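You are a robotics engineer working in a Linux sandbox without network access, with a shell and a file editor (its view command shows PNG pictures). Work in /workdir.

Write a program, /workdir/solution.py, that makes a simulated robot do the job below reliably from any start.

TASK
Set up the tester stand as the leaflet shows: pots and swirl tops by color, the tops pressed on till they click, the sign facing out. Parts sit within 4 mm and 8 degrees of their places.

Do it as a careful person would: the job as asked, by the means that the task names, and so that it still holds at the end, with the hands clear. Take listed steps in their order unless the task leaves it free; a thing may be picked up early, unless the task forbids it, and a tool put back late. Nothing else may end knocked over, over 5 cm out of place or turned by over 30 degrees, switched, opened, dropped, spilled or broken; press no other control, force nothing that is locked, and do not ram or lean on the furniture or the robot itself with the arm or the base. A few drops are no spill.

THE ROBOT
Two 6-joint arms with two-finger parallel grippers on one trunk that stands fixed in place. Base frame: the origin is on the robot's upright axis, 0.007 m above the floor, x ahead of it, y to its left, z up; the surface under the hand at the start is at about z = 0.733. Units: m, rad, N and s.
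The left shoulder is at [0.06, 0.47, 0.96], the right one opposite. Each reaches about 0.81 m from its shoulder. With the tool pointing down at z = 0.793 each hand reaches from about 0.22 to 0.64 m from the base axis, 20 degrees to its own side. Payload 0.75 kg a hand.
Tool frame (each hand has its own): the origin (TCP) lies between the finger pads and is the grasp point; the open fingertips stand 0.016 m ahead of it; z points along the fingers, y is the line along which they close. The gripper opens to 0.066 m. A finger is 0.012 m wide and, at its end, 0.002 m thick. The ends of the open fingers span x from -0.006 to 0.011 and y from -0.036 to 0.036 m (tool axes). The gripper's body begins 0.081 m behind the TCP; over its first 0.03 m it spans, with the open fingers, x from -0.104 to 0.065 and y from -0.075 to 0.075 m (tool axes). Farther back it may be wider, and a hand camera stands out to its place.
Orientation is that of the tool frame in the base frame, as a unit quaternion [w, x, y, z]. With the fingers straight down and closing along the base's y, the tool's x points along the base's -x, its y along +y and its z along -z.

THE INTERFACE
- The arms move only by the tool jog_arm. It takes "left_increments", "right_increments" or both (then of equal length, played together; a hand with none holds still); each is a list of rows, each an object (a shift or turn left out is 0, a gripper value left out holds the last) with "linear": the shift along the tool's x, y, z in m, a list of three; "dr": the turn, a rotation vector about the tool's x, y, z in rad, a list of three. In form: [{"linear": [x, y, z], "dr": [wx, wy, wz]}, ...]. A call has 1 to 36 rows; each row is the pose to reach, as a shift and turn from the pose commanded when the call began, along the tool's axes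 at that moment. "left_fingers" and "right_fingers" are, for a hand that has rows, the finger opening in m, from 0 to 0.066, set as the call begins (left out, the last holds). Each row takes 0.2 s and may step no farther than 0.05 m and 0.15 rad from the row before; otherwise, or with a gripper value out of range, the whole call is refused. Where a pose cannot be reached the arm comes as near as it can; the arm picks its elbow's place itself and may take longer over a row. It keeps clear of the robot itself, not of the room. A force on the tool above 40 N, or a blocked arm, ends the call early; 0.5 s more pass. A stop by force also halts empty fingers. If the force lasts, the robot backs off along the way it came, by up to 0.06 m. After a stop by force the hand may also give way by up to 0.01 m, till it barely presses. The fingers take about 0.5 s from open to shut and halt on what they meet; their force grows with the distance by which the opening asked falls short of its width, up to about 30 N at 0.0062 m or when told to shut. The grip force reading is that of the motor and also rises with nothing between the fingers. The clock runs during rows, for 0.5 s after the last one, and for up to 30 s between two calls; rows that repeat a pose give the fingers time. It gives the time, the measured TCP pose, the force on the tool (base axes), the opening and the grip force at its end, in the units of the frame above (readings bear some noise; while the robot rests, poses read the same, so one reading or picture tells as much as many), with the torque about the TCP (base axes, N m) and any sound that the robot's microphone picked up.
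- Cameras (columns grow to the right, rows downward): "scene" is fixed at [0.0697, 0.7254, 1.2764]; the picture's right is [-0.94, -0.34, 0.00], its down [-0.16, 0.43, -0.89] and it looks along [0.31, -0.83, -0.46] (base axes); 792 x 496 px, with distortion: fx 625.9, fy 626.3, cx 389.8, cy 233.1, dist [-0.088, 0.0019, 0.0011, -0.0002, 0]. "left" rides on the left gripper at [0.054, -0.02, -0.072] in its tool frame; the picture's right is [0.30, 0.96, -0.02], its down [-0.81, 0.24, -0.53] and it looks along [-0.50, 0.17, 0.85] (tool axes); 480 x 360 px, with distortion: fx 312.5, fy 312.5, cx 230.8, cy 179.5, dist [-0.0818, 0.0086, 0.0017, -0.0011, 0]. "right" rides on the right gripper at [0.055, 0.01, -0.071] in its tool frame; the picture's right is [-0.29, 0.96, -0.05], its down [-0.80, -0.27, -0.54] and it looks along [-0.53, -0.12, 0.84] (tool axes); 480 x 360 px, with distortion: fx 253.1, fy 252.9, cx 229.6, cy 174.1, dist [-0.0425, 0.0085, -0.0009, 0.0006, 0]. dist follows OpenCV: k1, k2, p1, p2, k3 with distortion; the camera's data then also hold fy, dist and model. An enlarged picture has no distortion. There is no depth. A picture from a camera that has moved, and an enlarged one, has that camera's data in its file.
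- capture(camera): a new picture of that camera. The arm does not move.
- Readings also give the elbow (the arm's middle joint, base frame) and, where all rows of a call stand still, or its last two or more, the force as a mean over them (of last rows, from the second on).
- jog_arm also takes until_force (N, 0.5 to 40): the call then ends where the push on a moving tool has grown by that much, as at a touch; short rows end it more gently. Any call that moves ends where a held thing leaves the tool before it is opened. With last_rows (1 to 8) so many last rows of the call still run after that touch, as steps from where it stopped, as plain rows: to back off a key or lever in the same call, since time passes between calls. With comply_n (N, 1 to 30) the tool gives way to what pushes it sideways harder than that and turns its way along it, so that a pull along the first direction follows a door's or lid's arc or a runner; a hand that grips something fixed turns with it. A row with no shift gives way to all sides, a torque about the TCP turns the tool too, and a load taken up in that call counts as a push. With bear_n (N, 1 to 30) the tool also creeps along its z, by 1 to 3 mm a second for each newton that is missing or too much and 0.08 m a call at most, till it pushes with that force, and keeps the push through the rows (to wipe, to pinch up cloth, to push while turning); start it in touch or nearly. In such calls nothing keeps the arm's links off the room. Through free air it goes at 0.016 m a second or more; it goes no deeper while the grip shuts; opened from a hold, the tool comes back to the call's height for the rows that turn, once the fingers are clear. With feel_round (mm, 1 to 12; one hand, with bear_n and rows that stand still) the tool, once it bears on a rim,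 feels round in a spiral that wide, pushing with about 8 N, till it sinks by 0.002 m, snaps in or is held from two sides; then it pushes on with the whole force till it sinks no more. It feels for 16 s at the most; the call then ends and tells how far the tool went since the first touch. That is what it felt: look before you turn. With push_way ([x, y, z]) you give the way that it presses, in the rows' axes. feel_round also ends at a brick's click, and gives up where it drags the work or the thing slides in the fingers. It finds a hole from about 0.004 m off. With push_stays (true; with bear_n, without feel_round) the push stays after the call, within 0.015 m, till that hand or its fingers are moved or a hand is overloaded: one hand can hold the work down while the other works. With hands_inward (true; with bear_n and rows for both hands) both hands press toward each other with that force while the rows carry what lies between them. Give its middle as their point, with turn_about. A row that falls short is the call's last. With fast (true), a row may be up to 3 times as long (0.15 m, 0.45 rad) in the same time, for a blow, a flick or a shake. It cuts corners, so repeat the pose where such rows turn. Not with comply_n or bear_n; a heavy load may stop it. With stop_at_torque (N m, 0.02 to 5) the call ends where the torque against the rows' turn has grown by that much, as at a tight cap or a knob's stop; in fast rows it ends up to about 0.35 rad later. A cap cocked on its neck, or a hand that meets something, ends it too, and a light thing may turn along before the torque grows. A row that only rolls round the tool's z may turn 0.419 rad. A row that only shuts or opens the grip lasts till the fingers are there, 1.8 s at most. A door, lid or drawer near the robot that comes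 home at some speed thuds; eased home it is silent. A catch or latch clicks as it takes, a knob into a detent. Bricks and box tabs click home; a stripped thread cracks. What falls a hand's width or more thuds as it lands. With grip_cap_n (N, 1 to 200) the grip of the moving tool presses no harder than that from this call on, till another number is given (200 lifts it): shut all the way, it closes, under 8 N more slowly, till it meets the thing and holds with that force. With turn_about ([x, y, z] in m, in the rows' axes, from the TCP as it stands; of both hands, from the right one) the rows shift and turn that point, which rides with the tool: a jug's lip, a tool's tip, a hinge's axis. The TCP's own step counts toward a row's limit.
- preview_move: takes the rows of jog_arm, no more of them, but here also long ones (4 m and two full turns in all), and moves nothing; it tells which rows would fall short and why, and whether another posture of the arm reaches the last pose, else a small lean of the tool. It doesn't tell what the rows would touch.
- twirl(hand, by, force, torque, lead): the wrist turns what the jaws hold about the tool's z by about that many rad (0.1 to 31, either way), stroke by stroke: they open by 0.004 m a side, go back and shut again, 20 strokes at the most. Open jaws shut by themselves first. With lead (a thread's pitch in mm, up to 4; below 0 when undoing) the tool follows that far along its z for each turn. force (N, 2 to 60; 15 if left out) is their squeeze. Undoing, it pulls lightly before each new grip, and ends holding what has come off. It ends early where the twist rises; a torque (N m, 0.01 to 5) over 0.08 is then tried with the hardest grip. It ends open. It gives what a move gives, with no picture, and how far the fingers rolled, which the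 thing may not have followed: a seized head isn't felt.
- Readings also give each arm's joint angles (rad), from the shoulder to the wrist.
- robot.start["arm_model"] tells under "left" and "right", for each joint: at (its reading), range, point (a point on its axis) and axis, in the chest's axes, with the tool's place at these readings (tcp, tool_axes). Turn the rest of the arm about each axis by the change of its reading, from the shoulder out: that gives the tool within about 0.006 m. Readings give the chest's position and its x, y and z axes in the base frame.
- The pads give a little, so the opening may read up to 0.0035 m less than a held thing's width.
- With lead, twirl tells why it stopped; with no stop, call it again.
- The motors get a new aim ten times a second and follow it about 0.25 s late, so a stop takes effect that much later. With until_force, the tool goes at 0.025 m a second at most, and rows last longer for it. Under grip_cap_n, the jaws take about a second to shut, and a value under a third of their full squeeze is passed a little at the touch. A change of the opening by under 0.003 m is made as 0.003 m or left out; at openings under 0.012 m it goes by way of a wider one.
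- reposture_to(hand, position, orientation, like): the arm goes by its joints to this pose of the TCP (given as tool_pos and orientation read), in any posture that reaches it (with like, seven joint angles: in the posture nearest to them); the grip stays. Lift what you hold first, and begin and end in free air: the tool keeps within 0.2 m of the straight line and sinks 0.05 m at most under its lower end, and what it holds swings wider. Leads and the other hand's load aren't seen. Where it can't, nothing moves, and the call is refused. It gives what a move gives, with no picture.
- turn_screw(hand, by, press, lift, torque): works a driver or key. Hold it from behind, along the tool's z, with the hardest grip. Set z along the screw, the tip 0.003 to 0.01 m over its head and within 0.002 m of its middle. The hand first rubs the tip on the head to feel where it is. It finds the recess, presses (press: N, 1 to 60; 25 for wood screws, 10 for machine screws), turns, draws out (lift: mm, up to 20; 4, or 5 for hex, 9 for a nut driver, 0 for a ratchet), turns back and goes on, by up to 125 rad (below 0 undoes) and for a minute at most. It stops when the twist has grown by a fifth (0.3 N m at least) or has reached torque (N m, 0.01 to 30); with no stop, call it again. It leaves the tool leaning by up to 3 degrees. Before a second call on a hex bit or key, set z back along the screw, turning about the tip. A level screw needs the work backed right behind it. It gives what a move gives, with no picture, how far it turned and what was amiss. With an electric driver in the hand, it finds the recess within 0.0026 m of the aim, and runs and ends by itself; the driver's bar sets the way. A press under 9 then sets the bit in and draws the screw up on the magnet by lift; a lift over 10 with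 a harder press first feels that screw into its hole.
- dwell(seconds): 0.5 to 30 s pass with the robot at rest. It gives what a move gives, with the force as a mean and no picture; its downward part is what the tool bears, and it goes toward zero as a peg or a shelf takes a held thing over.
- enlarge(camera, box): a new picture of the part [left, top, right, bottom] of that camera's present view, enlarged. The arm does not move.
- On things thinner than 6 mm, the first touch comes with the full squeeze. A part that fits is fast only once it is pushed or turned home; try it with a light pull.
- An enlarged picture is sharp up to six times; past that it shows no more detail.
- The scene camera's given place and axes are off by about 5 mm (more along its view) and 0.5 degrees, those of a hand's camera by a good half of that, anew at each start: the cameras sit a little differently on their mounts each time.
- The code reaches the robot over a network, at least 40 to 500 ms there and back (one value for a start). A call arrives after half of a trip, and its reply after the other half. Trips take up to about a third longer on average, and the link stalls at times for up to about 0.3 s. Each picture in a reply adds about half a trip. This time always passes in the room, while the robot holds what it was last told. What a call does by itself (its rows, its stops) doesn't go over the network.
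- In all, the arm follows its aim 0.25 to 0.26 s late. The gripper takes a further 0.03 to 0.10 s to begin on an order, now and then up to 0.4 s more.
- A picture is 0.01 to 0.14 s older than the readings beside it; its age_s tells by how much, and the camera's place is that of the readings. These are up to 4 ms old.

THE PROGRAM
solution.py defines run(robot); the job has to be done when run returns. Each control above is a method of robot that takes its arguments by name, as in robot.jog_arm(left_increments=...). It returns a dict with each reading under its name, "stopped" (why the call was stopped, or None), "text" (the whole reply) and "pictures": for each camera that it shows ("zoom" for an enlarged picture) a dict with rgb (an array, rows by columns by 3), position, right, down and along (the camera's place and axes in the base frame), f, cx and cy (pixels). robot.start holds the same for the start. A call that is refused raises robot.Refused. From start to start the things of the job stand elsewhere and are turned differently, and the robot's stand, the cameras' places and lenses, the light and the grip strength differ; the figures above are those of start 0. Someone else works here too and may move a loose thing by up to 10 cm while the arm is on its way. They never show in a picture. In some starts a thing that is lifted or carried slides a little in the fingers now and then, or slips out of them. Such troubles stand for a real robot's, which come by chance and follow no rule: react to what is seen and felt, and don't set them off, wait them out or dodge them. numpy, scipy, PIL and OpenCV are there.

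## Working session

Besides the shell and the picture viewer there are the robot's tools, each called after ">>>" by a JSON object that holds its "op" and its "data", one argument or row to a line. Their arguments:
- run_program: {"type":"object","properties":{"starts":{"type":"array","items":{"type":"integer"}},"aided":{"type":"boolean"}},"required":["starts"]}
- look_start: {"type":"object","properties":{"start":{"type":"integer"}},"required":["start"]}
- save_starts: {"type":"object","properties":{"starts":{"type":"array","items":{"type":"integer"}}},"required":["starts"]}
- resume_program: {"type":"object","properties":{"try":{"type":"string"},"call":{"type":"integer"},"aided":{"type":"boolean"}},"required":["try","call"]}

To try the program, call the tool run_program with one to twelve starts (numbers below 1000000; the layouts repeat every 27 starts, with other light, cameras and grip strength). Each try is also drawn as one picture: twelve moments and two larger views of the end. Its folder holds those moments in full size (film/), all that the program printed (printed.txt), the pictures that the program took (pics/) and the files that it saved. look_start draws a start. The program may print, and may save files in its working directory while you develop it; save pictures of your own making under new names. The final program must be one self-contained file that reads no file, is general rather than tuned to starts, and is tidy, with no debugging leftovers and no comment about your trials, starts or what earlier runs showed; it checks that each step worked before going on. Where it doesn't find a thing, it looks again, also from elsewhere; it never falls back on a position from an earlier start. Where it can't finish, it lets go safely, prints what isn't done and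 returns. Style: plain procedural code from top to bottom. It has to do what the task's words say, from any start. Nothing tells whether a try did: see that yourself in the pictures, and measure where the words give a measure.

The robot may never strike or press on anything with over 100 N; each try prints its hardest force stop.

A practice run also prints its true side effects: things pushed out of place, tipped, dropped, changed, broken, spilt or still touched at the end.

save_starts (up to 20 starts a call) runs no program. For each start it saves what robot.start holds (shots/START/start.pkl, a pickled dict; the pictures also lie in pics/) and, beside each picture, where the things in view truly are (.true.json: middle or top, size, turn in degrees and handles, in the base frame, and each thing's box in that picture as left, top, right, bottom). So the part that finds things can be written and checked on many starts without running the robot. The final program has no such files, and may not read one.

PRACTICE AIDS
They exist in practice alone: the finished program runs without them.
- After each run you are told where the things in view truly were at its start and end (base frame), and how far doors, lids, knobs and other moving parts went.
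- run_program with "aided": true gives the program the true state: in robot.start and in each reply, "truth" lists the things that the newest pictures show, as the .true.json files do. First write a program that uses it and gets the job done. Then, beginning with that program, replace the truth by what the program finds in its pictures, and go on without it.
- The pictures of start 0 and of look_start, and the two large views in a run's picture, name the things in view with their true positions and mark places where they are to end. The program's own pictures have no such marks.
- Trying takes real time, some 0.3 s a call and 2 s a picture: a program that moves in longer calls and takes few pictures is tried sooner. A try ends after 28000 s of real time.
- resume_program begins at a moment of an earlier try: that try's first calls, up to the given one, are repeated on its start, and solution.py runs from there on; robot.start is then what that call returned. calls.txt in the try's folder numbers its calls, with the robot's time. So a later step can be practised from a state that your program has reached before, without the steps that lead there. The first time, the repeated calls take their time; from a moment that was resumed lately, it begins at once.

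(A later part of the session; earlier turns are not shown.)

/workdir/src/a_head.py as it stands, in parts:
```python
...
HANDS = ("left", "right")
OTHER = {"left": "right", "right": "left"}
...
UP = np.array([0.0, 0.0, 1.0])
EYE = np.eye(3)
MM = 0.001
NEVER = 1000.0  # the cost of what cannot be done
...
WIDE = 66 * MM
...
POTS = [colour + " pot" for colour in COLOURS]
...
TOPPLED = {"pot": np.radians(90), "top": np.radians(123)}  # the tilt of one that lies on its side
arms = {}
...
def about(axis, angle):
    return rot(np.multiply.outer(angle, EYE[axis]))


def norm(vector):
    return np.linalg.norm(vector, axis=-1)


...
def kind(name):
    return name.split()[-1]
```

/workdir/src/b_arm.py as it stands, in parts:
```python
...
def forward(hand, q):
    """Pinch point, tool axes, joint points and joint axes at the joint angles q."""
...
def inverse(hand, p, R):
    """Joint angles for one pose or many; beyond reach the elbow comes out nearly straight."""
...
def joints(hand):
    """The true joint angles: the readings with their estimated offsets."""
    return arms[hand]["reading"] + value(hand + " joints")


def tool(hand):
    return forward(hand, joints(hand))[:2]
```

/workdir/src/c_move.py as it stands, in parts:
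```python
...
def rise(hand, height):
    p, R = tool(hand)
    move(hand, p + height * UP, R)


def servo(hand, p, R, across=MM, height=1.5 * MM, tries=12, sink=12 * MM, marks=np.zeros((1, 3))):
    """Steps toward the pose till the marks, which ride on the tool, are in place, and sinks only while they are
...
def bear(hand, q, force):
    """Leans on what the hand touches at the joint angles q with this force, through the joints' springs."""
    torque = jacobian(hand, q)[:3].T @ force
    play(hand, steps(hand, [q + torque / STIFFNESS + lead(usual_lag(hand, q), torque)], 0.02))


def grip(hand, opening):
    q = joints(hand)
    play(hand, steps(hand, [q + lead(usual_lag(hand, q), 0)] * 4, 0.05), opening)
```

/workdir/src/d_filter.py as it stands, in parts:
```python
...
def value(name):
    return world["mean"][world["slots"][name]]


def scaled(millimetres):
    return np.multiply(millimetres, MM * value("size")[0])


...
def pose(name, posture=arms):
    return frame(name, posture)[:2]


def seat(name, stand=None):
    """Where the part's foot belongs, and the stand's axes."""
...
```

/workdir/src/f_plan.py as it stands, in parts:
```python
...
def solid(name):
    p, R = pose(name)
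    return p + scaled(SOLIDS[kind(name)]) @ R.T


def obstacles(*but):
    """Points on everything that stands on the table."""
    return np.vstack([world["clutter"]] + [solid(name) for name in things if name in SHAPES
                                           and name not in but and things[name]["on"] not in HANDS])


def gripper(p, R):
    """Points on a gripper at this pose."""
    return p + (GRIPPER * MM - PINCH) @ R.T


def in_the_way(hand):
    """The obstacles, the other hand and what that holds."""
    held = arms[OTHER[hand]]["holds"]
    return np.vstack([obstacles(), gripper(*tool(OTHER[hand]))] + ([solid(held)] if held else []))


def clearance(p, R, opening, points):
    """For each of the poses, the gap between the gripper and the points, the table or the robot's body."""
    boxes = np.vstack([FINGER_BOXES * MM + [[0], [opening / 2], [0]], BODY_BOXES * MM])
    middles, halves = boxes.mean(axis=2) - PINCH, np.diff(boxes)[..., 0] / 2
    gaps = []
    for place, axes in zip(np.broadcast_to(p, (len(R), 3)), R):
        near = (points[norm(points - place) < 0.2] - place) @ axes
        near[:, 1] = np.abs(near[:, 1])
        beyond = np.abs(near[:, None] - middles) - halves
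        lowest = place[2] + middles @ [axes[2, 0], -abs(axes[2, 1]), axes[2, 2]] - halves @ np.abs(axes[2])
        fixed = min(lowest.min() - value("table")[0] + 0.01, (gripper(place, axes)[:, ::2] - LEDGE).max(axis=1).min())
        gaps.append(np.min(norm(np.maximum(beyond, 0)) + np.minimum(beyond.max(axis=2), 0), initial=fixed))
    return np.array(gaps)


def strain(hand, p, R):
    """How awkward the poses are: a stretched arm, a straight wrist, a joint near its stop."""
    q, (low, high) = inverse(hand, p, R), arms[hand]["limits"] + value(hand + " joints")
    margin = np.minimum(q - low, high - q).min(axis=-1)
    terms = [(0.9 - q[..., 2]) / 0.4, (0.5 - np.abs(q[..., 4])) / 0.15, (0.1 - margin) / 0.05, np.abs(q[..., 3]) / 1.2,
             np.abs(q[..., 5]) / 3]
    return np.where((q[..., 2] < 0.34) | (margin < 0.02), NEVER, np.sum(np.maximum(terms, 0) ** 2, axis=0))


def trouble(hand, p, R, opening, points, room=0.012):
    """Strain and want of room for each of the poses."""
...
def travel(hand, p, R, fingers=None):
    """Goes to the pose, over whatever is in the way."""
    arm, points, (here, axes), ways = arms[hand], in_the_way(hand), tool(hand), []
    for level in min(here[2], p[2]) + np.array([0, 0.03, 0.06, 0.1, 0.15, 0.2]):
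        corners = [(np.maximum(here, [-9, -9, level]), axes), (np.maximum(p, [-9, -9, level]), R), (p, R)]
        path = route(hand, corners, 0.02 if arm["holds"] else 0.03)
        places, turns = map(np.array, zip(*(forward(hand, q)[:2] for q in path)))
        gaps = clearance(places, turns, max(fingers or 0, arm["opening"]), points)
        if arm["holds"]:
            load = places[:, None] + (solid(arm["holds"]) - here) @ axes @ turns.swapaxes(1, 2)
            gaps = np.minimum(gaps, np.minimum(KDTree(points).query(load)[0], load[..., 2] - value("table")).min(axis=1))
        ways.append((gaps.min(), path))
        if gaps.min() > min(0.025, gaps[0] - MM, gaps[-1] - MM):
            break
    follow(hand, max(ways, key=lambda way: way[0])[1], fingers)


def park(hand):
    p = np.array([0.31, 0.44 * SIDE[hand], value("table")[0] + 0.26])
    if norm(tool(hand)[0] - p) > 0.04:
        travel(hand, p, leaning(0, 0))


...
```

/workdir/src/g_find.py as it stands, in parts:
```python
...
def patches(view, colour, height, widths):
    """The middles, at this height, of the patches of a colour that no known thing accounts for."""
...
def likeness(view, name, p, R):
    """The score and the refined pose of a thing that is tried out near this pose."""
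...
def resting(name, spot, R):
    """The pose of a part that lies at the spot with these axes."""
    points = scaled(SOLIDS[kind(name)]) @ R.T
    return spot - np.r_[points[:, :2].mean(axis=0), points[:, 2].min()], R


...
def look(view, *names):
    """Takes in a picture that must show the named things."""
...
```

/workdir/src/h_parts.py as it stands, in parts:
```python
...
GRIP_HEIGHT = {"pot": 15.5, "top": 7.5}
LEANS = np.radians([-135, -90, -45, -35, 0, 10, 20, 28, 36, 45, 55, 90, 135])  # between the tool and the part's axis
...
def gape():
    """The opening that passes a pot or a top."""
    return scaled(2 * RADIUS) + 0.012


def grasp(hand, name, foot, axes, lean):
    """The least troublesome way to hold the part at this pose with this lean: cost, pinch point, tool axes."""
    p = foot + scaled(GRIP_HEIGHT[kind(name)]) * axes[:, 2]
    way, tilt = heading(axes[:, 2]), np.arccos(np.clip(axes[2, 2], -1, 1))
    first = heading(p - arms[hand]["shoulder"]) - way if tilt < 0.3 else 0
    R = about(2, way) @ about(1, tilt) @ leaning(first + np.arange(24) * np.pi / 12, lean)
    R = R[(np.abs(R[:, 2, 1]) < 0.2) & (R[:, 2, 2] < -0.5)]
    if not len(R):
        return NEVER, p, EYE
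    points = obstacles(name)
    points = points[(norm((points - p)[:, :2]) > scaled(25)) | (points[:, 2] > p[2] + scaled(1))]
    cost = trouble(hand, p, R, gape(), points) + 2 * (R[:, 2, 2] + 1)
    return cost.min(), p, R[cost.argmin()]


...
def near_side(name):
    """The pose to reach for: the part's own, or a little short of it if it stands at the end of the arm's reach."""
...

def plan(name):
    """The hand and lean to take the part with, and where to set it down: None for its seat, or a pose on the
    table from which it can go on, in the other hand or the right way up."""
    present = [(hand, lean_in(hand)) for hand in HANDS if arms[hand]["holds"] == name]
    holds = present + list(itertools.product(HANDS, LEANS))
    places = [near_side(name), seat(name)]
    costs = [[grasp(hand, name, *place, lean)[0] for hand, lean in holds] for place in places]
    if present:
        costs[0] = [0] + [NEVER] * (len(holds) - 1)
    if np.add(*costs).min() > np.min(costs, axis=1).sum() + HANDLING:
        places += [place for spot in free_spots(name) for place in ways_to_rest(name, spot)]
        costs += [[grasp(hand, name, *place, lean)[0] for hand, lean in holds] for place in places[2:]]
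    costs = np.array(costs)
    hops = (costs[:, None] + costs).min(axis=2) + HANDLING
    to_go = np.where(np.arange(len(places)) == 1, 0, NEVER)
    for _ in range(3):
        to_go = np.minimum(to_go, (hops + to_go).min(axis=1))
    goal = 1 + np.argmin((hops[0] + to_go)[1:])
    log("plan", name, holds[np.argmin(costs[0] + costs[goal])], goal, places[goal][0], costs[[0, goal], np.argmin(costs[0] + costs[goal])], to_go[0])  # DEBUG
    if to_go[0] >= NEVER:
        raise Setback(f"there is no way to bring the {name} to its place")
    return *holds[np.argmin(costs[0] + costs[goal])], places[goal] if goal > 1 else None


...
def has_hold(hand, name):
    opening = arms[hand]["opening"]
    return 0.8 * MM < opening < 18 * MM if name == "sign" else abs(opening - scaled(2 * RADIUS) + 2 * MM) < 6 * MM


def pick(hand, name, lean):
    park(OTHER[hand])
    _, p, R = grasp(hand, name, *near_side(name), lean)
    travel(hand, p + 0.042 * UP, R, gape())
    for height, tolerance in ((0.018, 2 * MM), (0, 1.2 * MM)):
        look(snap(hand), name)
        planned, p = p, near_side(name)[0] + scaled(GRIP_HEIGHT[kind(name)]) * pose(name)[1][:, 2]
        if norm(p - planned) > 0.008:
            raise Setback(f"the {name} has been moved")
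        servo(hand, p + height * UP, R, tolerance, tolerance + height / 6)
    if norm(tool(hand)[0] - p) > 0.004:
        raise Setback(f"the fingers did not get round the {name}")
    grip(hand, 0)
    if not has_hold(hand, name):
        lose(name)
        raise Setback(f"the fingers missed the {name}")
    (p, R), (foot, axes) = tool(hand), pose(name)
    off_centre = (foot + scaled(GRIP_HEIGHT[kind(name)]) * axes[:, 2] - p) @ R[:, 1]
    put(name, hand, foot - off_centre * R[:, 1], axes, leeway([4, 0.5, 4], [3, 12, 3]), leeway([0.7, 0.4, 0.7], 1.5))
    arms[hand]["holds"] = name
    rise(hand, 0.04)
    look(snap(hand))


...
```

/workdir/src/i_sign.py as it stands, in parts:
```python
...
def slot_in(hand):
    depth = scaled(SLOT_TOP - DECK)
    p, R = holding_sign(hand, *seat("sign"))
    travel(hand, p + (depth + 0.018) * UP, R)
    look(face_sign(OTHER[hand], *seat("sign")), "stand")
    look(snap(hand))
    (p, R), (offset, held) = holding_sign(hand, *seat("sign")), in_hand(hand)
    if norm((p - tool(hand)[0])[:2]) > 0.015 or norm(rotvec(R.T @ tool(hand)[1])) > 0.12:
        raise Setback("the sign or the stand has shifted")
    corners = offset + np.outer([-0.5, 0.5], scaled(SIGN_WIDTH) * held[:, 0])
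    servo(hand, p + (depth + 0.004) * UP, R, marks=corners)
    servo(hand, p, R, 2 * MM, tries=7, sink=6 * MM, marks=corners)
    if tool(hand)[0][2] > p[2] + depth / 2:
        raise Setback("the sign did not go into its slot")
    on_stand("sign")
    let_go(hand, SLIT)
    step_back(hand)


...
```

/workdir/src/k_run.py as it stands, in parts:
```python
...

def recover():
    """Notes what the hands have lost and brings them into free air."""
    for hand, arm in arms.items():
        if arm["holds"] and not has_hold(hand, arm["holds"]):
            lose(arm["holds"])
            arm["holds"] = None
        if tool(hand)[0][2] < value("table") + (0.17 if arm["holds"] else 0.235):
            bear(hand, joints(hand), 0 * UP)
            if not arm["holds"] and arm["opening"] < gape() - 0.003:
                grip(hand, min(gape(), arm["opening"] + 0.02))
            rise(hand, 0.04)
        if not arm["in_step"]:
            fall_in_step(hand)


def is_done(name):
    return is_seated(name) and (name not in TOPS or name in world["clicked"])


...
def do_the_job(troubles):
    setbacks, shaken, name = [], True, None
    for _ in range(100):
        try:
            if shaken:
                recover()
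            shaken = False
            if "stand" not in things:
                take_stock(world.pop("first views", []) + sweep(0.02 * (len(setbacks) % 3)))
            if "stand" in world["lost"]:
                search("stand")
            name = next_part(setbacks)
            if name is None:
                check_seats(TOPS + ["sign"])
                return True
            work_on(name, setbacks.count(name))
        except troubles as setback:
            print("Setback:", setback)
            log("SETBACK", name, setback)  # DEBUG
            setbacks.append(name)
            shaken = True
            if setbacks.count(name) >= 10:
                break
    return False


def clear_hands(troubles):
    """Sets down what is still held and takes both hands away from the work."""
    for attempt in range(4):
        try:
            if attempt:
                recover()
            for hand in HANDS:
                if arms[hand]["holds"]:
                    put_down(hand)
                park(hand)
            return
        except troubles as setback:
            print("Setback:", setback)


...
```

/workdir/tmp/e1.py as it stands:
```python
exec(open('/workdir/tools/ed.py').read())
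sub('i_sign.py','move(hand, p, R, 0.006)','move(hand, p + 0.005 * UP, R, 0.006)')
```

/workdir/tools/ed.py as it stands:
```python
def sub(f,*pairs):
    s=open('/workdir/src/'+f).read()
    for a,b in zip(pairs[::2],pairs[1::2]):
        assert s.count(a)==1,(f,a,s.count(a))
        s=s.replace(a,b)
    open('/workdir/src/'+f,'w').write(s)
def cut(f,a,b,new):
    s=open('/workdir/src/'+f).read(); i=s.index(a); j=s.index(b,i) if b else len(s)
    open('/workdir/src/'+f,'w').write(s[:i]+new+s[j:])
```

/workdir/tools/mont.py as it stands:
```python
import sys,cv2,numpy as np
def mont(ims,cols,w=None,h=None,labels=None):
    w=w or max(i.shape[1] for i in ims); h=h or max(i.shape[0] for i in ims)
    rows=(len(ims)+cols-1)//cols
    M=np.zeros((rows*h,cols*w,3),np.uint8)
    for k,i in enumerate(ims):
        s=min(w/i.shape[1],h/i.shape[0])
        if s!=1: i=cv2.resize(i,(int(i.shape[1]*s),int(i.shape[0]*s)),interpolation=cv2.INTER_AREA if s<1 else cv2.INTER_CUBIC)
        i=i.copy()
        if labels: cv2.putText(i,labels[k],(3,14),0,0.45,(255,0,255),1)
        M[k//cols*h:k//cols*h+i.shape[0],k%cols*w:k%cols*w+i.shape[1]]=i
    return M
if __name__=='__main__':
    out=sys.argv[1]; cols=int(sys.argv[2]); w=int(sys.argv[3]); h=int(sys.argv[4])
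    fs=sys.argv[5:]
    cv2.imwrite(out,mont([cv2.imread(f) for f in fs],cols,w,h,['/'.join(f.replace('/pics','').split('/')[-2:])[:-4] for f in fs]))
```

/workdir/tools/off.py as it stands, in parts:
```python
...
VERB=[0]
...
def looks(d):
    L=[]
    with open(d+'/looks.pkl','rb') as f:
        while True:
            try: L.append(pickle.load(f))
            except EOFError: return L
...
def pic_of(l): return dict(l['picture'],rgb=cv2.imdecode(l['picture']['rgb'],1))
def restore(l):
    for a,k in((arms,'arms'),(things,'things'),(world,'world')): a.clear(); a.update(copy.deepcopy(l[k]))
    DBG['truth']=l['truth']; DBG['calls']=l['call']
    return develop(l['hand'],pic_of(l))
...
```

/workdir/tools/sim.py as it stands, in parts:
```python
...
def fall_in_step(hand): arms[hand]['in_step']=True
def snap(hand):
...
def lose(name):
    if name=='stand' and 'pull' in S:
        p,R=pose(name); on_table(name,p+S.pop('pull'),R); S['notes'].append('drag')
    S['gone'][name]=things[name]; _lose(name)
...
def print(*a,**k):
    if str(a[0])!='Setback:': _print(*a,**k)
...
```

```bash
cd /workdir && python3 - <<'E'
exec(open('tools/ed.py').read())
sub('f_plan.py',
'''    """The obstacles, the other hand and what that holds."""
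    held = arms[OTHER[hand]]["holds"]
    return np.vstack([obstacles(), gripper(*tool(OTHER[hand]))] + ([solid(held)] if held else []))
''',
'''    """The obstacles, the other arm and what that holds."""
    held, (p, R, hinges, _) = arms[OTHER[hand]]["holds"], forward(OTHER[hand], joints(OTHER[hand]))
    forearm = np.linspace(hinges[2], hinges[4], 10) + 0.045 * np.vstack([EYE, -EYE])[:, None]
    return np.vstack([obstacles(), gripper(p, R), *forearm] + ([solid(held)] if held else []))
''',
'points[norm(points - place) < 0.2]','points[norm(points - place + 0.08 * axes[:, 2]) < 0.2]',
'''        ways.append((gaps.min(), path))
        if gaps.min() > min(0.025, gaps[0] - MM, gaps[-1] - MM):
            break
''',
'''        wanted = np.min([gaps[end] - MM + 0.3 * norm((places - places[end])[:, :2]) for end in (0, -1)], axis=0)
        ways.append((np.min(gaps - np.minimum(wanted, 0.025)), path))
        if ways[-1][0] > 0:
            break
''')
sub('h_parts.py',
'def grasp(hand, name, foot, axes, lean):','def grasp(hand, name, foot, axes, lean, opening=None):',
'cost = trouble(hand, p, R, gape(), points) + 2','cost = trouble(hand, p, R, opening or gape(), points) + 2',
'''def plan(name):
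''',
'''def first_grasp(hand, name, lean):
    """The grasp that takes the part up, and its opening. Short of room, the hand comes down off centre with its
    fingers wide open, and they draw the part in."""
    foot, axes = near_side(name)
    best = *grasp(hand, name, foot, axes, lean), gape()
    if 10 < best[0] < NEVER:
        for shift in (-0.011, 0.011):
            cost, p, R = grasp(hand, name, foot + shift * best[2][:, 1] * [1, 1, 0], axes, lean, WIDE)
            if cost + 6 < best[0] and abs(R[:, 1] @ best[2][:, 1]) > 0.95:
                return cost + 6, p, R, WIDE
    return best


def plan(name):
''',
'''    places = [near_side(name), seat(name)]
    costs = [[grasp(hand, name, *place, lean)[0] for hand, lean in holds] for place in places]
    if present:
        costs[0] = [0] + [NEVER] * (len(holds) - 1)
''',
'''    places = [pose(name), seat(name)]
    costs = [[0] + [NEVER] * (len(holds) - 1) if present else [first_grasp(hand, name, lean)[0] for hand, lean in holds],
             [grasp(hand, name, *seat(name), lean)[0] for hand, lean in holds]]
''',
'''    _, p, R = grasp(hand, name, *near_side(name), lean)
    travel(hand, p + 0.042 * UP, R, gape())
    for height, tolerance in ((0.018, 2 * MM), (0, 1.2 * MM)):
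        look(snap(hand), name)
        planned, p = p, near_side(name)[0] + scaled(GRIP_HEIGHT[kind(name)]) * pose(name)[1][:, 2]
''',
'''    _, p, R, opening = first_grasp(hand, name, lean)
    offset = p - grip_point(name, *near_side(name))
    travel(hand, p + 0.042 * UP, R, opening)
    for height, tolerance in ((0.018, 2 * MM), (0, 1.2 * MM)):
        look(snap(hand), name)
        planned, p = p, grip_point(name, *near_side(name)) + offset
''',
'''    off_centre = (foot + scaled(GRIP_HEIGHT[kind(name)]) * axes[:, 2] - p) @ R[:, 1]
''','''    off_centre = (grip_point(name, foot, axes) - p) @ R[:, 1]
''',
'''def grasp(hand, name, foot''','''def grip_point(name, foot, axes):
    return foot + scaled(GRIP_HEIGHT[kind(name)]) * axes[:, 2]


def grasp(hand, name, foot''',
'''    p = foot + scaled(GRIP_HEIGHT[kind(name)]) * axes[:, 2]
    way, tilt''','''    p = grip_point(name, foot, axes)
    way, tilt''')
sub('i_sign.py',
'''    servo(hand, p + (depth + 0.004) * UP, R, marks=corners)
    servo(hand, p, R, 2 * MM, tries=7, sink=6 * MM, marks=corners)
''',
'''    for _ in range(4):
        servo(hand, p + (depth + 0.004) * UP, R, marks=corners)
        servo(hand, p + depth / 2 * UP, R, 2 * MM, 3 * MM, tries=3, sink=6 * MM, marks=corners)
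        if tool(hand)[0][2] < p[2] + depth - 0.003:
            servo(hand, p, R, 2 * MM, tries=5, sink=6 * MM, marks=corners)
            break
''')
cut('k_run.py','def recover():','def is_done','''def recover(hands):
    """Notes what the hands have lost and brings them, in this order, into free air and apart."""
    for hand in hands:
        arm = arms[hand]
        if arm["holds"] and not has_hold(hand, arm["holds"]):
            lose(arm["holds"])
            arm["holds"] = None
        if tool(hand)[0][2] < value("table") + (0.17 if arm["holds"] else 0.235):
            bear(hand, joints(hand), 0 * UP)
            if not arm["holds"] and arm["opening"] < gape() - 0.003:
                grip(hand, min(gape(), arm["opening"] + 0.02))
            rise(hand, 0.04)
        if not arm["in_step"]:
            fall_in_step(hand)
        if norm(tool("left")[0] - tool("right")[0]) < 0.3:
            park(hand)


''')
sub('k_run.py',
'''    setbacks, shaken, name = [], True, None
    for _ in range(100):
        try:
            if shaken:
                recover()
            shaken = False
''','''    setbacks, shaken, name = [], 1, None
    for _ in range(100):
        try:
            if shaken:
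                recover(shaken)
            shaken = 0
''','shaken = True\n','shaken += 1\n',
'''            if attempt:
                recover()
''','''            if attempt:
                recover(attempt)
''',
'''def recover(hands):
    """Notes what the hands have lost and brings them, in this order, into free air and apart."""
    for hand in hands:
''','''def recover(attempt):
    """Notes what the hands have lost and brings them into free air and apart; at the first attempt an empty hand
    goes first."""
    for hand in sorted(HANDS, key=lambda hand: bool(arms[hand]["holds"]))[::1 if attempt % 2 else -1]:
''')
E
tools/build.sh; cat > tmp/g63.py <<'E'
exec(open('/workdir/tools/off.py').read())
L={l['call']:l for l in looks('runs/032_start63')}; restore(L[199]); VERB[0]=1
print(plan('green top'))
c,p,R,o=first_grasp('right','green top',LEANS[-3]); print(c,p,o,clearance(p,R[None],o,solid('sign')),inverse('right',p,R))
E
python3 tmp/g63.py; grep -n "" runs/032_start66/out.txt | sed -n 17,27p | cut -c1-250; (time python3 tools/sim.py 1 2 3 4 5 6) 2>&1 | tail -14 | cut -c1-200
```

```text
1766 solution.py
plan green top ('right', np.float64(0.9599310885968813)) 1 [0.518 0.097 0.795] [28.292  6.397] 38.689513810373604
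('right', np.float64(0.9599310885968813), None)
28.29206308154055 [ 0.702 -0.111  0.755] 0.04670627604871415 [-0.005] [ 0.589  1.396  0.634 -1.01   0.329  1.185]
17:[84 #35] look blue pot err[-1.9, 0.5, -1.6] tilt 0.0/0 True 0.93 chi1; []
18:[86 #37] servo ok 2 [1.1 0.5 0.3] turn [ 1.  -0.3  0.1] F [-1.2 -1.8  0.6]
19:[89 #39] EVENT right {'stopped': 'stopped in row 6 (right hand): the held thing left the tool; the commanded pose is now the measured one'}
20:[89 #39] SETBACK blue pot the right arm was stopped: stopped in row 6 (right hand): the held thing left the tool; the commanded pose is now the measured one
21:[104 #47] guesses blue pot []
22:[150 #73] guesses blue pot [(0.64, [0.84, -0.53], 0), (0.57, [0.54, 0.08], 1)]
23:[150 #73] SETBACK blue pot the blue pot is nowhere to be seen
24:[162 #79] guesses blue pot [(0.83, [0.29, -0.2], 1)]
25:[162 #79] found blue pot err[-1.8, -0.1, -1.6] tilt 0.0/0
26:[162 #79] plan blue pot ('right', np.float64(0.3490658503988659)) 23 [0.32 0.09 0.73] [0.843 0.16 ] 9.67457942624133
27:[169 #81] look blue pot err[-1.9, -0.0, -1.5] tilt 0.0/0 True 0.92 chi1; ['stand']
1 37 [0.48 0.08] True 66 12 [('right', 42, 35, 3), ('left', -42, -35, 3)] take 9.1 rest 8.3 ['HANDS7:pick x1'] 19s
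2 74 [ 0.44 -0.05] True 58 8 [('right', 0, 0, 0)] take 2.6 rest 0.2 ['HANDS5:pick x1'] 12s

real	1m32.753s
user	2m11.604s
sys	0m1.226s
```

```bash
cd /workdir && sed -i 's/(margin < 0.02), NEVER/(margin < 0.008), NEVER/' src/f_plan.py && python3 tmp/g63.py; sed -n 1,150p src/g_find.py
```

```text
plan green top ('right', np.float64(0.9599310885968813)) 1 [0.518 0.097 0.795] [14.955  6.397] 25.35227444944885
('right', np.float64(0.9599310885968813), None)
14.954823720615794 [ 0.699 -0.1    0.755] 0.066 [0.004] [ 0.603  1.411  0.602 -0.969  0.338  1.142]
# ---------------------------------------------------------------- finding things

def patches(view, colour, height, widths):
    """The middles, at this height, of the patches of a colour that no known thing accounts for."""
    drawn, labels = draw(view)
    known = grow(np.array([each["level"] > 0 for each in drawn])[labels], 3) | view["black"]
    mask = np.uint8((view["tints"][colour] > 0.09) & (view["nearest"] == colour) & ~known)
    mask = cv2.morphologyEx(cv2.morphologyEx(mask, cv2.MORPH_OPEN, np.ones((2, 2))), cv2.MORPH_CLOSE, np.ones((5, 5)))
    lens, axes = pose(view["camera"], view["posture"])
    middles = []
    for contour in cv2.findContours(mask, cv2.RETR_EXTERNAL, cv2.CHAIN_APPROX_SIMPLE)[0]:
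        moments = cv2.moments(cv2.convexHull(contour))
        if moments["m00"] > 80:
            p = ground(view, np.array([moments["m10"], moments["m01"]]) / moments["m00"], scaled(height))
            width = np.sqrt(moments["m00"]) * (p - lens) @ axes[:, 2] / view["f"][0] / MM
            if widths[0] < width < widths[1] and 0.1 < p[0] < 0.9 and abs(p[1]) < 0.7:
                middles.append(p)
    return middles


def guess_stand(view):
    """Rows of patches in the rings' colours and spacing."""
    heights = [DECK + 4 + 10 * sum(is_seated(name) for name in pair) for pair in zip(POTS, TOPS)]
    spots = [(colour, p[:2]) for colour in range(5) for p in patches(view, colour, heights[colour], (25, 70))]
    for (first, a), (last, b) in itertools.combinations(spots, 2):
        step = (b - a) / max(last - first, 1)
        if last - first >= 3 and abs(norm(step) / scaled(PITCH) - 1) < 0.2:
            count = len({colour for colour, p in spots if norm(a + (colour - first) * step - p) < 0.015})
            R = about(2, heading(step))
            if count >= 4:
                yield count / 5, np.r_[a + (2 - first) * step, value("table")] - scaled(RING_Y) * R[:, 1], R


def on_table(name, p, R):
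    """Puts the thing on the table, with the slack that it has there."""
    if name == "stand":
        put(name, "table", p, R, leeway([10, 10, 0], [0, 0, 4]))
    elif name == "sign":
        put(name, "table", p, R, leeway([10, 10, 1], [1, 0.5, 8]))
    elif R[2, 2] > 0.99 and p[2] < value("table") + 0.005:
        put(name, "table", np.r_[p[:2], value("table")], EYE, leeway([10, 10, 0], 0))
    else:
        put(name, "table", p, R, leeway([10, 10, 3], 12))


def likeness(view, name, p, R):
    """The score and the refined pose of a thing that is tried out near this pose."""
    kept = dict(things), world["mean"].copy(), world["cov"].copy(), dict(world["slots"])
    on_table(name, p, R)
    score, shift, area = (each.sum(axis=0) for each in match(view, name, 0.015))
    things.clear()
    things.update(kept[0])
    world.update(mean=kept[1], cov=kept[2], slots=kept[3])
    if area < (0.003 if name == "sign" else 0.0006):
        return 0, p, R
    pixel = project(view, pose(view["camera"], view["posture"]), p)[0]
    return score, ground(view, pixel + shift, p[2] - value("table")), R


def guess_sign(view):
    for p in patches(view, GREEN, 6 + SIGN_HEIGHT / 2, (50, 140)):
        foot, away = p - scaled(SIGN_HEIGHT / 2) * UP, heading(p - pose(view["camera"], view["posture"])[0])
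        yield max((likeness(view, "sign", foot, about(2, away + np.radians(turn))) for turn in range(-150, -29, 15)),
                  key=lambda guess: guess[0])


def resting(name, spot, R):
    """The pose of a part that lies at the spot with these axes."""
    points = scaled(SOLIDS[kind(name)]) @ R.T
    return spot - np.r_[points[:, :2].mean(axis=0), points[:, 2].min()], R


def guess_part(view, name, fallen):
    """Patches that look more like this part than like the other part of its colour."""
    colour = COLOURS.index(name.split()[0])
    for floor in (0, DECK)[:1 + fallen]:
        for p in patches(view, colour, floor + 14, (22, 55)):
            if (floor > 0) != over_stand(p):
                continue
            best = {}
            for each in {name, *itertools.filterfalse(is_seated, (POTS[colour], TOPS[colour]))}:
                lying = [*about(2, np.arange(12) * np.pi / 6) @ about(1, TOPPLED[kind(each)])] + [about(1, np.pi)] * (each in POTS)
                best[each] = max((likeness(view, each, *resting(each, p - scaled(14) * UP, R)) for R in [EYE] + lying * fallen),
                                 key=lambda guess: guess[0])
            if best[name][0] >= max(guess[0] for guess in best.values()):
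                yield best[name]


def over_stand(p):
    foot, R = pose("stand")
    return bool((np.abs((p - foot) @ R)[:2] < scaled([150, 55])).all())


def is_seated(name):
    return name in things and things[name]["on"] == "stand"


def in_view(view, name):
    return match(view, name, 0)[2].sum() > 0.0005


def guesses(view, name, astray):
    """Poses at which the picture may show the thing. A part that has gone astray may have fallen over or into its seat."""
    if name == "stand":
        return list(guess_stand(view))
    found = list(guess_sign(view) if name == "sign" else guess_part(view, name, astray))
    return found + [likeness(view, name, *seat(name))] if astray else found


def support(views, name, p, R):
    """How well all the pictures that cover the place bear a guess out; a few count for less than many."""
    scores = [likeness(view, name, p, R)[0] for view in views]
    return (0.7 + sum(scores)) / (1 + np.count_nonzero(scores)) + 0.08 * (name == "sign")


def find(name, views, astray=False, least=0.76):
    """Puts the thing where the pictures agree best that it is, if its outline fits there."""
    family = {each: things.pop(each) for each in list(things) if name in (each, things[each]["on"])}
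    ranked = sorted(((score if name == "stand" else support(views, name, p, R), p, R, view) for view in views
                     for score, p, R in guesses(view, name, astray) if score > 0.7), key=lambda guess: -guess[0])
    log("guesses", name, [(round(float(g[0]), 2), np.round(g[1][:2], 2).tolist(), int(round(g[2][2, 2]))) for g in ranked[:6]])  # DEBUG
    things.update(family)
    for _, p, R, view in [guess for guess in ranked if guess[0] > least][:5]:
        on_table(name, p, R)
        if sight(view, name, True):
            return True
        if name not in family:
            del things[name]
    return False


def map_clutter(views):
    """Other coloured things: columns on the table through which hardly any picture shows white."""
    points = grid(np.arange(0.2, 0.9, 0.01), np.arange(-0.7, 0.7, 0.01), value("table") + np.linspace(0.01, 0.13, 7))
    seen, bare = np.zeros((2, len(points)))
    for view in views:
        drawn, labels = draw(view)
        known = grow(np.array([each["name"] in SHAPES for each in drawn])[labels], 4)
        strange = cv2.morphologyEx(np.uint8((view["tints"][:DARK].max(axis=0) > 0.15) & ~known), cv2.MORPH_CLOSE, np.ones((11, 11)))
        pixels, depth = project(view, pose(view["camera"], view["posture"]), points)
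        marks = pixels_at(np.where(view["black"], 0, 2 - strange), pixels, 0) * (depth > 0.03)
        seen, bare = seen + (marks == 1), bare + (marks == 2)
    taken = np.logical_and.accumulate(((seen >= 2) & (bare < seen / 4)).reshape(-1, 7), axis=1)
    world["clutter"] = points[taken.ravel()]


def take_stock(views):
    """Finds everything in the first pictures. They are gone through twice, the second time from a better guess."""
    spreads = {name: np.sqrt(world["cov"].diagonal()[slot]) for name, slot in world["slots"].items()}
    if not find("stand", views):
```

```bash
cd /workdir && cat > tmp/v66.py <<'E'
exec(open('/workdir/tools/off.py').read())
L=[l for l in looks('runs/032_start66') if 34<l['call']<80]
print([(l['call'],l['hand'][0],np.round(l['truth']['blue pot']['centre'],3).tolist(),l['truth']['blue pot']['tilt']) for l in L if l['truth']['blue pot']['call']==l['call']])
S=[l for l in L if l['call'] in (35,45,47,77,79) or (l['hand']=='right' and l['truth']['blue pot']['call']==l['call'])][:9]
cv2.imwrite('tmp/m.png',mont([pic_of(l)['rgb'][...,::-1] for l in S],3,labels=[str(l['call']) for l in S]))
E
python3 tmp/v66.py
```

```text
[(35, 'r', [0.295, -0.2, 0.744], 0), (45, 'r', [0.294, -0.201, 0.744], 0), (47, 'r', [0.294, -0.201, 0.744], 0), (50, 'l', [0.294, -0.201, 0.744], 0), (52, 'l', [0.294, -0.201, 0.744], 0), (54, 'l', [0.294, -0.201, 0.744], 0), (56, 'l', [0.294, -0.201, 0.744], 0), (58, 'l', [0.294, -0.201, 0.744], 0), (60, 'l', [0.294, -0.201, 0.744], 0), (63, 'r', [0.294, -0.201, 0.744], 0), (65, 'r', [0.294, -0.201, 0.744], 0), (67, 'r', [0.294, -0.201, 0.744], 0), (69, 'r', [0.294, -0.201, 0.744], 0), (71, 'r', [0.294, -0.201, 0.744], 0), (73, 'r', [0.294, -0.201, 0.744], 0), (77, 'r', [0.294, -0.201, 0.744], 0), (79, 'r', [0.294, -0.201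, 0.744], 0)]
```

View /workdir/tmp/m.png

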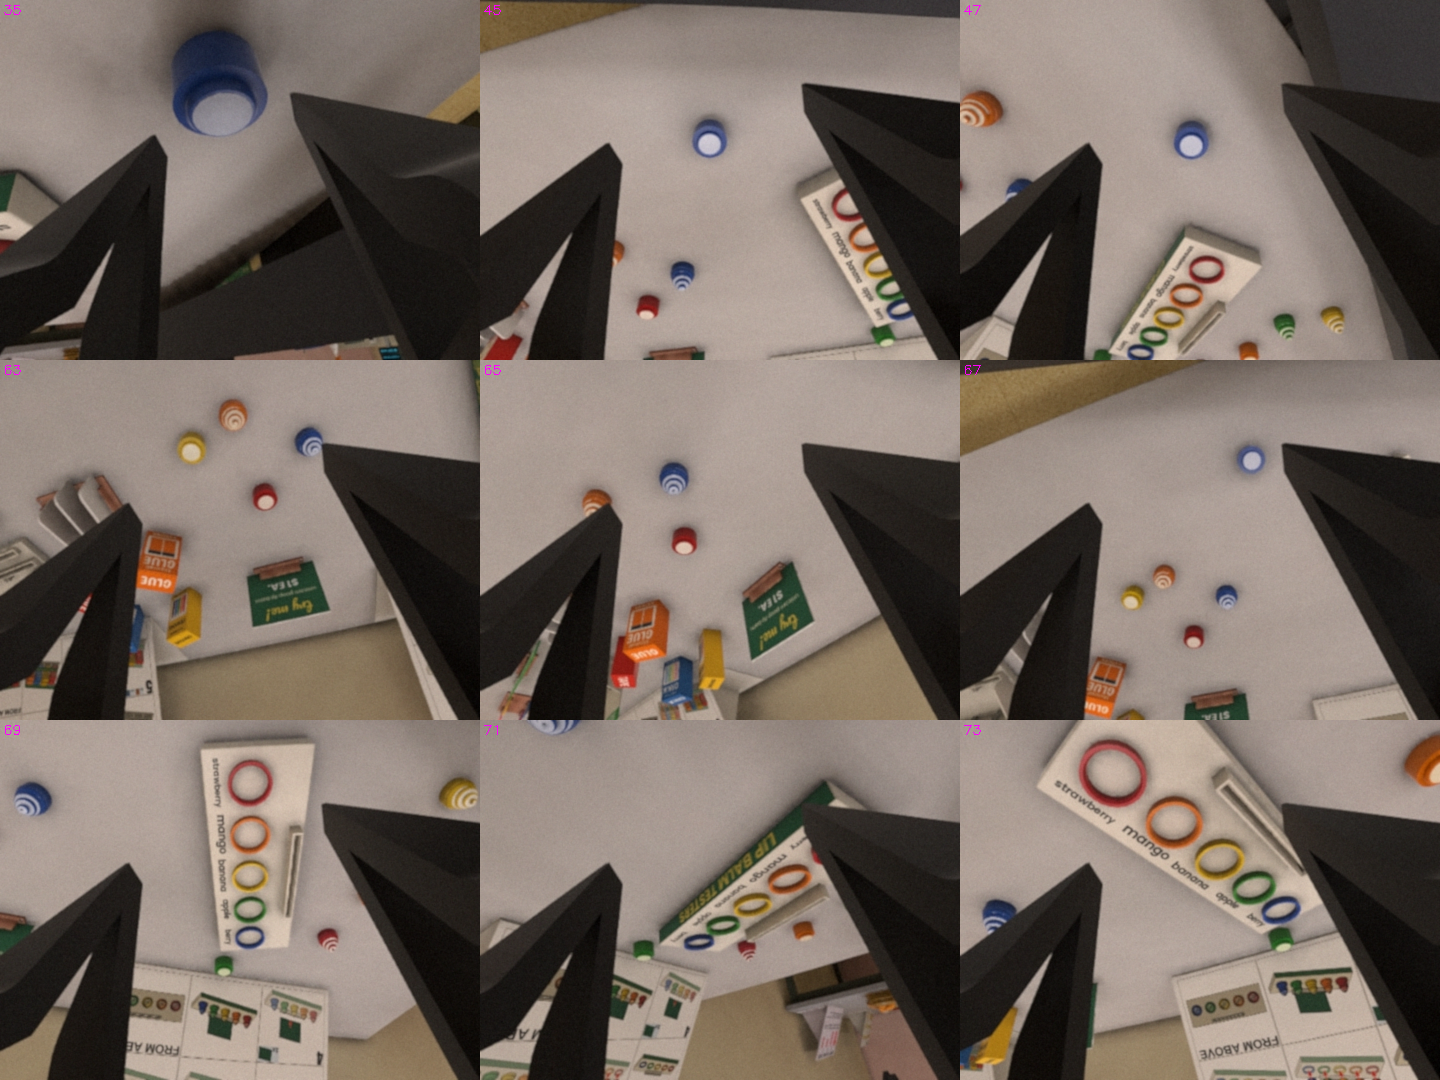

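```bash
cd /workdir && cat > tmp/v66.py <<'E'
exec(open('/workdir/tools/off.py').read())
L={l['call']:l for l in looks('runs/032_start66')}
for c in (45,47,67,77,79):
    v=restore(L[c]); 
    for p in patches(v,4,14,(22,55)):
        o=[]
        for each in ('blue pot','blue top'):
            lying = [*about(2, np.arange(12) * np.pi / 6) @ about(1, TOPPLED[kind(each)])] + [about(1, np.pi)] * (each in POTS)
            s=[likeness(v, each, *resting(each, p - scaled(14) * UP, R))[0] for R in [EYE]+lying]
            o+=[each,round(s[0],3),round(max(s[1:13]),3),round(s[-1],3)]
        print(c,np.round(p,3),*o)
E
python3 tmp/v66.py; cat src/e_see.py | sed -n 1,175p
```

```text
45 [ 0.293 -0.2    0.744] blue pot 0.885 0.85 0.869 blue top 0.895 0.857 0.846
47 [ 0.292 -0.2    0.744] blue pot 0.885 0.847 0.857 blue top 0.9 0.85 0.793
67 [ 0.293 -0.199  0.744] blue pot 0.858 0.816 0.869 blue top 0.903 0.856 0.834
77 [ 0.292 -0.2    0.744] blue pot 0.893 0.845 0.867 blue top 0.884 0.852 0.84
79 [ 0.292 -0.2    0.744] blue pot 0.889 0.848 0.857 blue top 0.899 0.851 0.791
# ---------------------------------------------------------------- shapes

def lathe(profile, x=0, y=0):
    """Points on circles, each given as radius and height."""
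    angles = np.linspace(0, 2 * np.pi, 40, endpoint=False)
    return np.vstack([np.c_[x + r * np.cos(angles), y + r * np.sin(angles), z + 0 * angles] for r, z in profile])


def grid(*ranges):
    return np.stack(np.meshgrid(*ranges, indexing="ij"), -1).reshape(-1, len(ranges)).astype(float)


def piece(colour, level, rough, *hulls):
    """What the convex hulls have in common: how strongly it is coloured (0 white, -1 unknown)
    and how true its outline is, in mm (0 leaves the outline out)."""
    return {"colour": colour, "level": level, "rough": rough * MM, "hulls": hulls}


def make_shapes():
    shapes = {"stand": [piece(0, -1, 0, grid([x - 13, x + 13], [SLOT_Y - 6, SLOT_Y + 6], [DECK, SLOT_TOP]))
                        for x in range(-52, 53, 26)],
              "sign": [piece(GREEN, level, rough, grid([-SIGN_WIDTH / 2, SIGN_WIDTH / 2], [y], [0, SIGN_HEIGHT]))
                       for y, level, rough in ((-1.6, 1, 0.5), (1.6, 0, 0))]}
    for colour, (pot, top) in enumerate(zip(POTS, TOPS)):
        at = PITCH * (colour - 2), RING_Y
        shapes["stand"] += [piece(colour, 1, 0.4, lathe([(22.4, DECK), (22.4, DECK + 7)], *at)),
                            piece(colour, 0, 0.6, lathe([(18.1, DECK)], *at), lathe([(18.1, DECK + 7.1)], *at))]
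        shapes[pot] = [piece(colour, 1, 0.4, lathe([(RADIUS, 0), (RADIUS, SHOULDER)])),
                       piece(colour, 1, 0.6, lathe([(13, SHOULDER), (13, 24.5)])),
                       piece(colour, 0, 0.4, lathe([(10.5, 24.8)]))]
        shapes[top] = [piece(colour, 1, 0.4, lathe([(RADIUS, 0), (RADIUS, 10)])),
                       piece(colour, 1, 1.5, lathe([(16.3, 10), (16.3, 14), (14, 18)])),
                       piece(colour, 0.6, 2.5, lathe([(14, 18), (11, 25), (2, 36)]))]
    return shapes


SHAPES = make_shapes()


def shape(name, posture):
    """The thing's pieces and the length of their unit."""
    if kind(name) != "fingers":
        return SHAPES.get(name, []), scaled(1)
    tip, waist = grid([-1.2, 8.7], [-0.1, 1.7], [16]), grid([-10.3, 14.3], [2.4, 13.2], [-10])
    root, base = grid([-16, 18], [3, 17], [-25]), grid([-24, 26], [4, 20], [-48])
    gap = np.array([0, posture[things[name]["on"]]["opening"] / MM / 2, 0])
    return [piece(DARK, level, rough, (np.vstack(ends) + gap) * [1, side, 1]) for side in (-1, 1)
            for level, rough, *ends in ((1, 0.2, tip, waist), (1, 0, waist, root), (-1, 0, root, base))], MM


# ---------------------------------------------------------------- pictures

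def camera_pose(picture):
    axes = np.transpose([picture["right"], picture["down"], picture["along"]])
    return np.array(picture["position"]), rot(rotvec(axes))


def grow(mask, pixels):
    return cv2.dilate(mask.astype(np.uint8), cv2.getStructuringElement(cv2.MORPH_ELLIPSE, (2 * pixels + 1,) * 2)) > 0


def develop(hand, picture):
    """Straightens and white-balances a picture and splits it into the kit's colours and the fingers' black."""
    lens, axes = camera_pose(picture)
    offset, mount = arms[hand]["mount"]
    p, R, _, _ = forward(hand, arms[hand]["reading"])
    step = joint_step(hand, arms[hand]["reading"], lens - axes @ mount.T @ offset - p, rotvec(axes @ mount.T @ R.T), 0.01)
    arms[hand]["reading"] = arms[hand]["reading"] + step
    K = np.array([[picture["f"], 0, picture["cx"]], [0, picture.get("fy", picture["f"]), picture["cy"]], [0, 0, 1]])
    rgb = cv2.undistort(picture["rgb"], K, np.array(picture.get("dist", [0] * 5), float)).astype(np.float32)
    some = rgb[::4, ::4].reshape(-1, 3)
    rgb /= np.median(some[some.min(axis=1) >= np.percentile(some.min(axis=1), 70)], axis=0)
    red, green, blue = cv2.split(rgb)
    low, high = np.minimum.reduce([red, green, blue]), np.maximum.reduce([red, green, blue])
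    a, b = red - (green + blue) / 2, 0.866 * (green - blue)
    chroma, hue = np.hypot(a, b), np.arctan2(cv2.GaussianBlur(b, (0, 0), 1), cv2.GaussianBlur(a, (0, 0), 1))
    off_hue = np.abs((hue - HUES[:, None, None] + np.pi) % (2 * np.pi) - np.pi) / HUE_WIDTHS[:, None, None]
    tints = np.clip(3 - 2 * off_hue, 0, 1) * chroma / (high + 0.25)
    black = cv2.morphologyEx(np.uint8((high < 0.3) & (chroma < 0.06)), cv2.MORPH_OPEN, np.ones((5, 5)))
    black = cv2.morphologyEx(black, cv2.MORPH_CLOSE, np.ones((45, 45))) & (high < 0.55) & (chroma < 0.09)  # with its sheen
    return {"camera": hand + " camera", "posture": {each: dict(arms[each]) for each in HANDS},
            "rgb": rgb,  # DEBUG
            "f": K.diagonal()[:2], "centre": K[:2, 2], "black": grow(black, 4), "nearest": off_hue.argmin(axis=0),
            "tints": np.float32([*tints, np.clip(0.5 - high, 0, 0.3)]), "shade": np.float32(chroma / 2 - low)}


def project(view, camera, points):
    inside = (points - camera[0]) @ camera[1]
    return inside[..., :2] / np.maximum(inside[..., 2:], MM) * view["f"] + view["centre"], inside[..., 2]


def ground(view, pixel, height):
    """The point at this height over the table that the pixel shows."""
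    lens, axes = pose(view["camera"], view["posture"])
    ray = axes @ np.r_[(pixel - view["centre"]) / view["f"], 1]
    return lens + ray * (value("table") + height - lens[2]) / min(ray[2], -0.01)


def pixels_at(image, pixels, outside):
    """The values of a picture of labels at these pixels."""
    u, v = np.moveaxis(np.round(pixels).astype(int), -1, 0)
    inside = (u >= 2) & (v >= 2) & (u < image.shape[1] - 2) & (v < image.shape[0] - 2)
    return np.where(inside, image[v * inside, u * inside], outside)


def draw(view):
    """The pieces of all known things as the picture should show them, and which of them each pixel shows."""
    camera, size = pose(view["camera"], view["posture"]), view["black"].shape[::-1]
    drawn = [dict(piece(0, 0, 0), name=None, distance=np.inf)]
    for name in things:
        pieces, unit = shape(name, view["posture"])
        p, R = pose(name, view["posture"]) if pieces else camera
        for each in pieces:
            points = p + unit * np.array(each["hulls"]) @ R.T
            pixels, depth = project(view, camera, points)
            if depth.min() > 0.01 and (pixels[0].max(axis=0) > 0).all() and (pixels[0].min(axis=0) < size).all():
                corners = [cv2.convexHull(np.float32(hull), returnPoints=False)[:, 0] for hull in pixels]
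                drawn.append(dict(each, name=name, distance=norm(points.mean(axis=(0, 1)) - camera[0]),
                                  hulls=[hull[index] for hull, index in zip(points, corners)],
                                  polygons=[np.float32(hull[index]) for hull, index in zip(pixels, corners)]))
    drawn.sort(key=lambda each: -each["distance"])
    labels = np.zeros(view["black"].shape, np.uint8)
    for label, each in enumerate(drawn[1:], 1):
        masks = [cv2.fillConvexPoly(0 * labels, np.int32(np.round(polygon * 8)), label, shift=3) for polygon in each["polygons"]]
        labels = np.maximum(labels, masks[0] & masks[-1])
    return drawn, labels


def correlate(seen, meant, clear, reach):
    """The best correlation of a template with the clear part of a picture, and the shift that gives it."""
    window = grow(meant > 0.2, 7)
    x, y, w, h = cv2.boundingRect(np.uint8(window))

    def slide(image, template):
        image = np.pad(image, reach)[y:y + h + 2 * reach, x:x + w + 2 * reach]
        return cv2.matchTemplate(image, np.float32(template[y:y + h, x:x + w]), cv2.TM_CCORR)

    count, seen_sum, meant_sum = np.maximum(slide(clear, window), 1), slide(clear * seen, window), slide(clear, meant)
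    seen_spread = slide(clear * seen ** 2, window) - seen_sum ** 2 / count + 0.0003 * count
    meant_spread = slide(clear, meant ** 2) - meant_sum ** 2 / count + 0.02 * np.sum(clear * meant ** 2)
    scores = (slide(clear * seen, meant) - seen_sum * meant_sum / count) / np.sqrt(np.abs(seen_spread * meant_spread))
    far = np.linspace(-1, 1, 2 * reach + 1) ** 2
    _, score, _, best = cv2.minMaxLoc(scores - 0.1 * (far + far[:, None]))
    return score, np.array(best) - reach


def match(view, name, radius=0.025):
    """For each colour of the thing and of what rides on it: how well the picture shows it near its believed
    place (up to 1), the shift in pixels at which it does, and the area in view, in square metres."""
    drawn, labels = draw(view)
    level, colour = (np.array([each[key] for each in drawn], np.float32)[labels] for key in ("level", "colour"))
    mine = [each["level"] > 0 and name in (each["name"], things[each["name"]]["on"]) for each in drawn]
    own = np.array(mine)[labels]
    clear = ~grow((level != 0) & ~own, 2) & ~(view["black"] & (kind(name) != "fingers"))
    scores, shifts, areas = np.zeros(DARK + 1), np.zeros((DARK + 1, 2)), np.full(DARK + 1, 1e-12)
    for each, distance in {each["colour"]: each["distance"] for each in itertools.compress(drawn, mine)}.items():
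        pixel, meant, seen = distance / view["f"][0], level * own * (colour == each), np.minimum(view["tints"][each], 0.4)
        zoom = min(1, pixel / (1.5 * MM))
        if np.sum(meant * clear) * zoom ** 2 < 25:
            continue
        if name == "sign":
            seen = cv2.morphologyEx(seen, cv2.MORPH_CLOSE, np.ones((int(0.012 / pixel) | 1,) * 2))
        seen, meant, mask = (cv2.resize(np.float32(image), None, fx=zoom, fy=zoom, interpolation=cv2.INTER_AREA)
                             for image in (seen, meant, clear))
        areas[each] = np.sum(mask * (meant > 0.3)) * (pixel / zoom) ** 2
        seen, meant = (cv2.GaussianBlur(image, (0, 0), 0.8) for image in (seen, meant))
        if meant.max() > 0.3:
            scores[each], shift = correlate(seen, meant, mask, int(radius * zoom / pixel) + 1)
            shifts[each] = shift / zoom
    return scores, shifts, areas


def outline(view, name, showing):
    """Points on the outline of the colours that are showing, where it stands out against white:
    place, outward normal, colour, roughness."""
```

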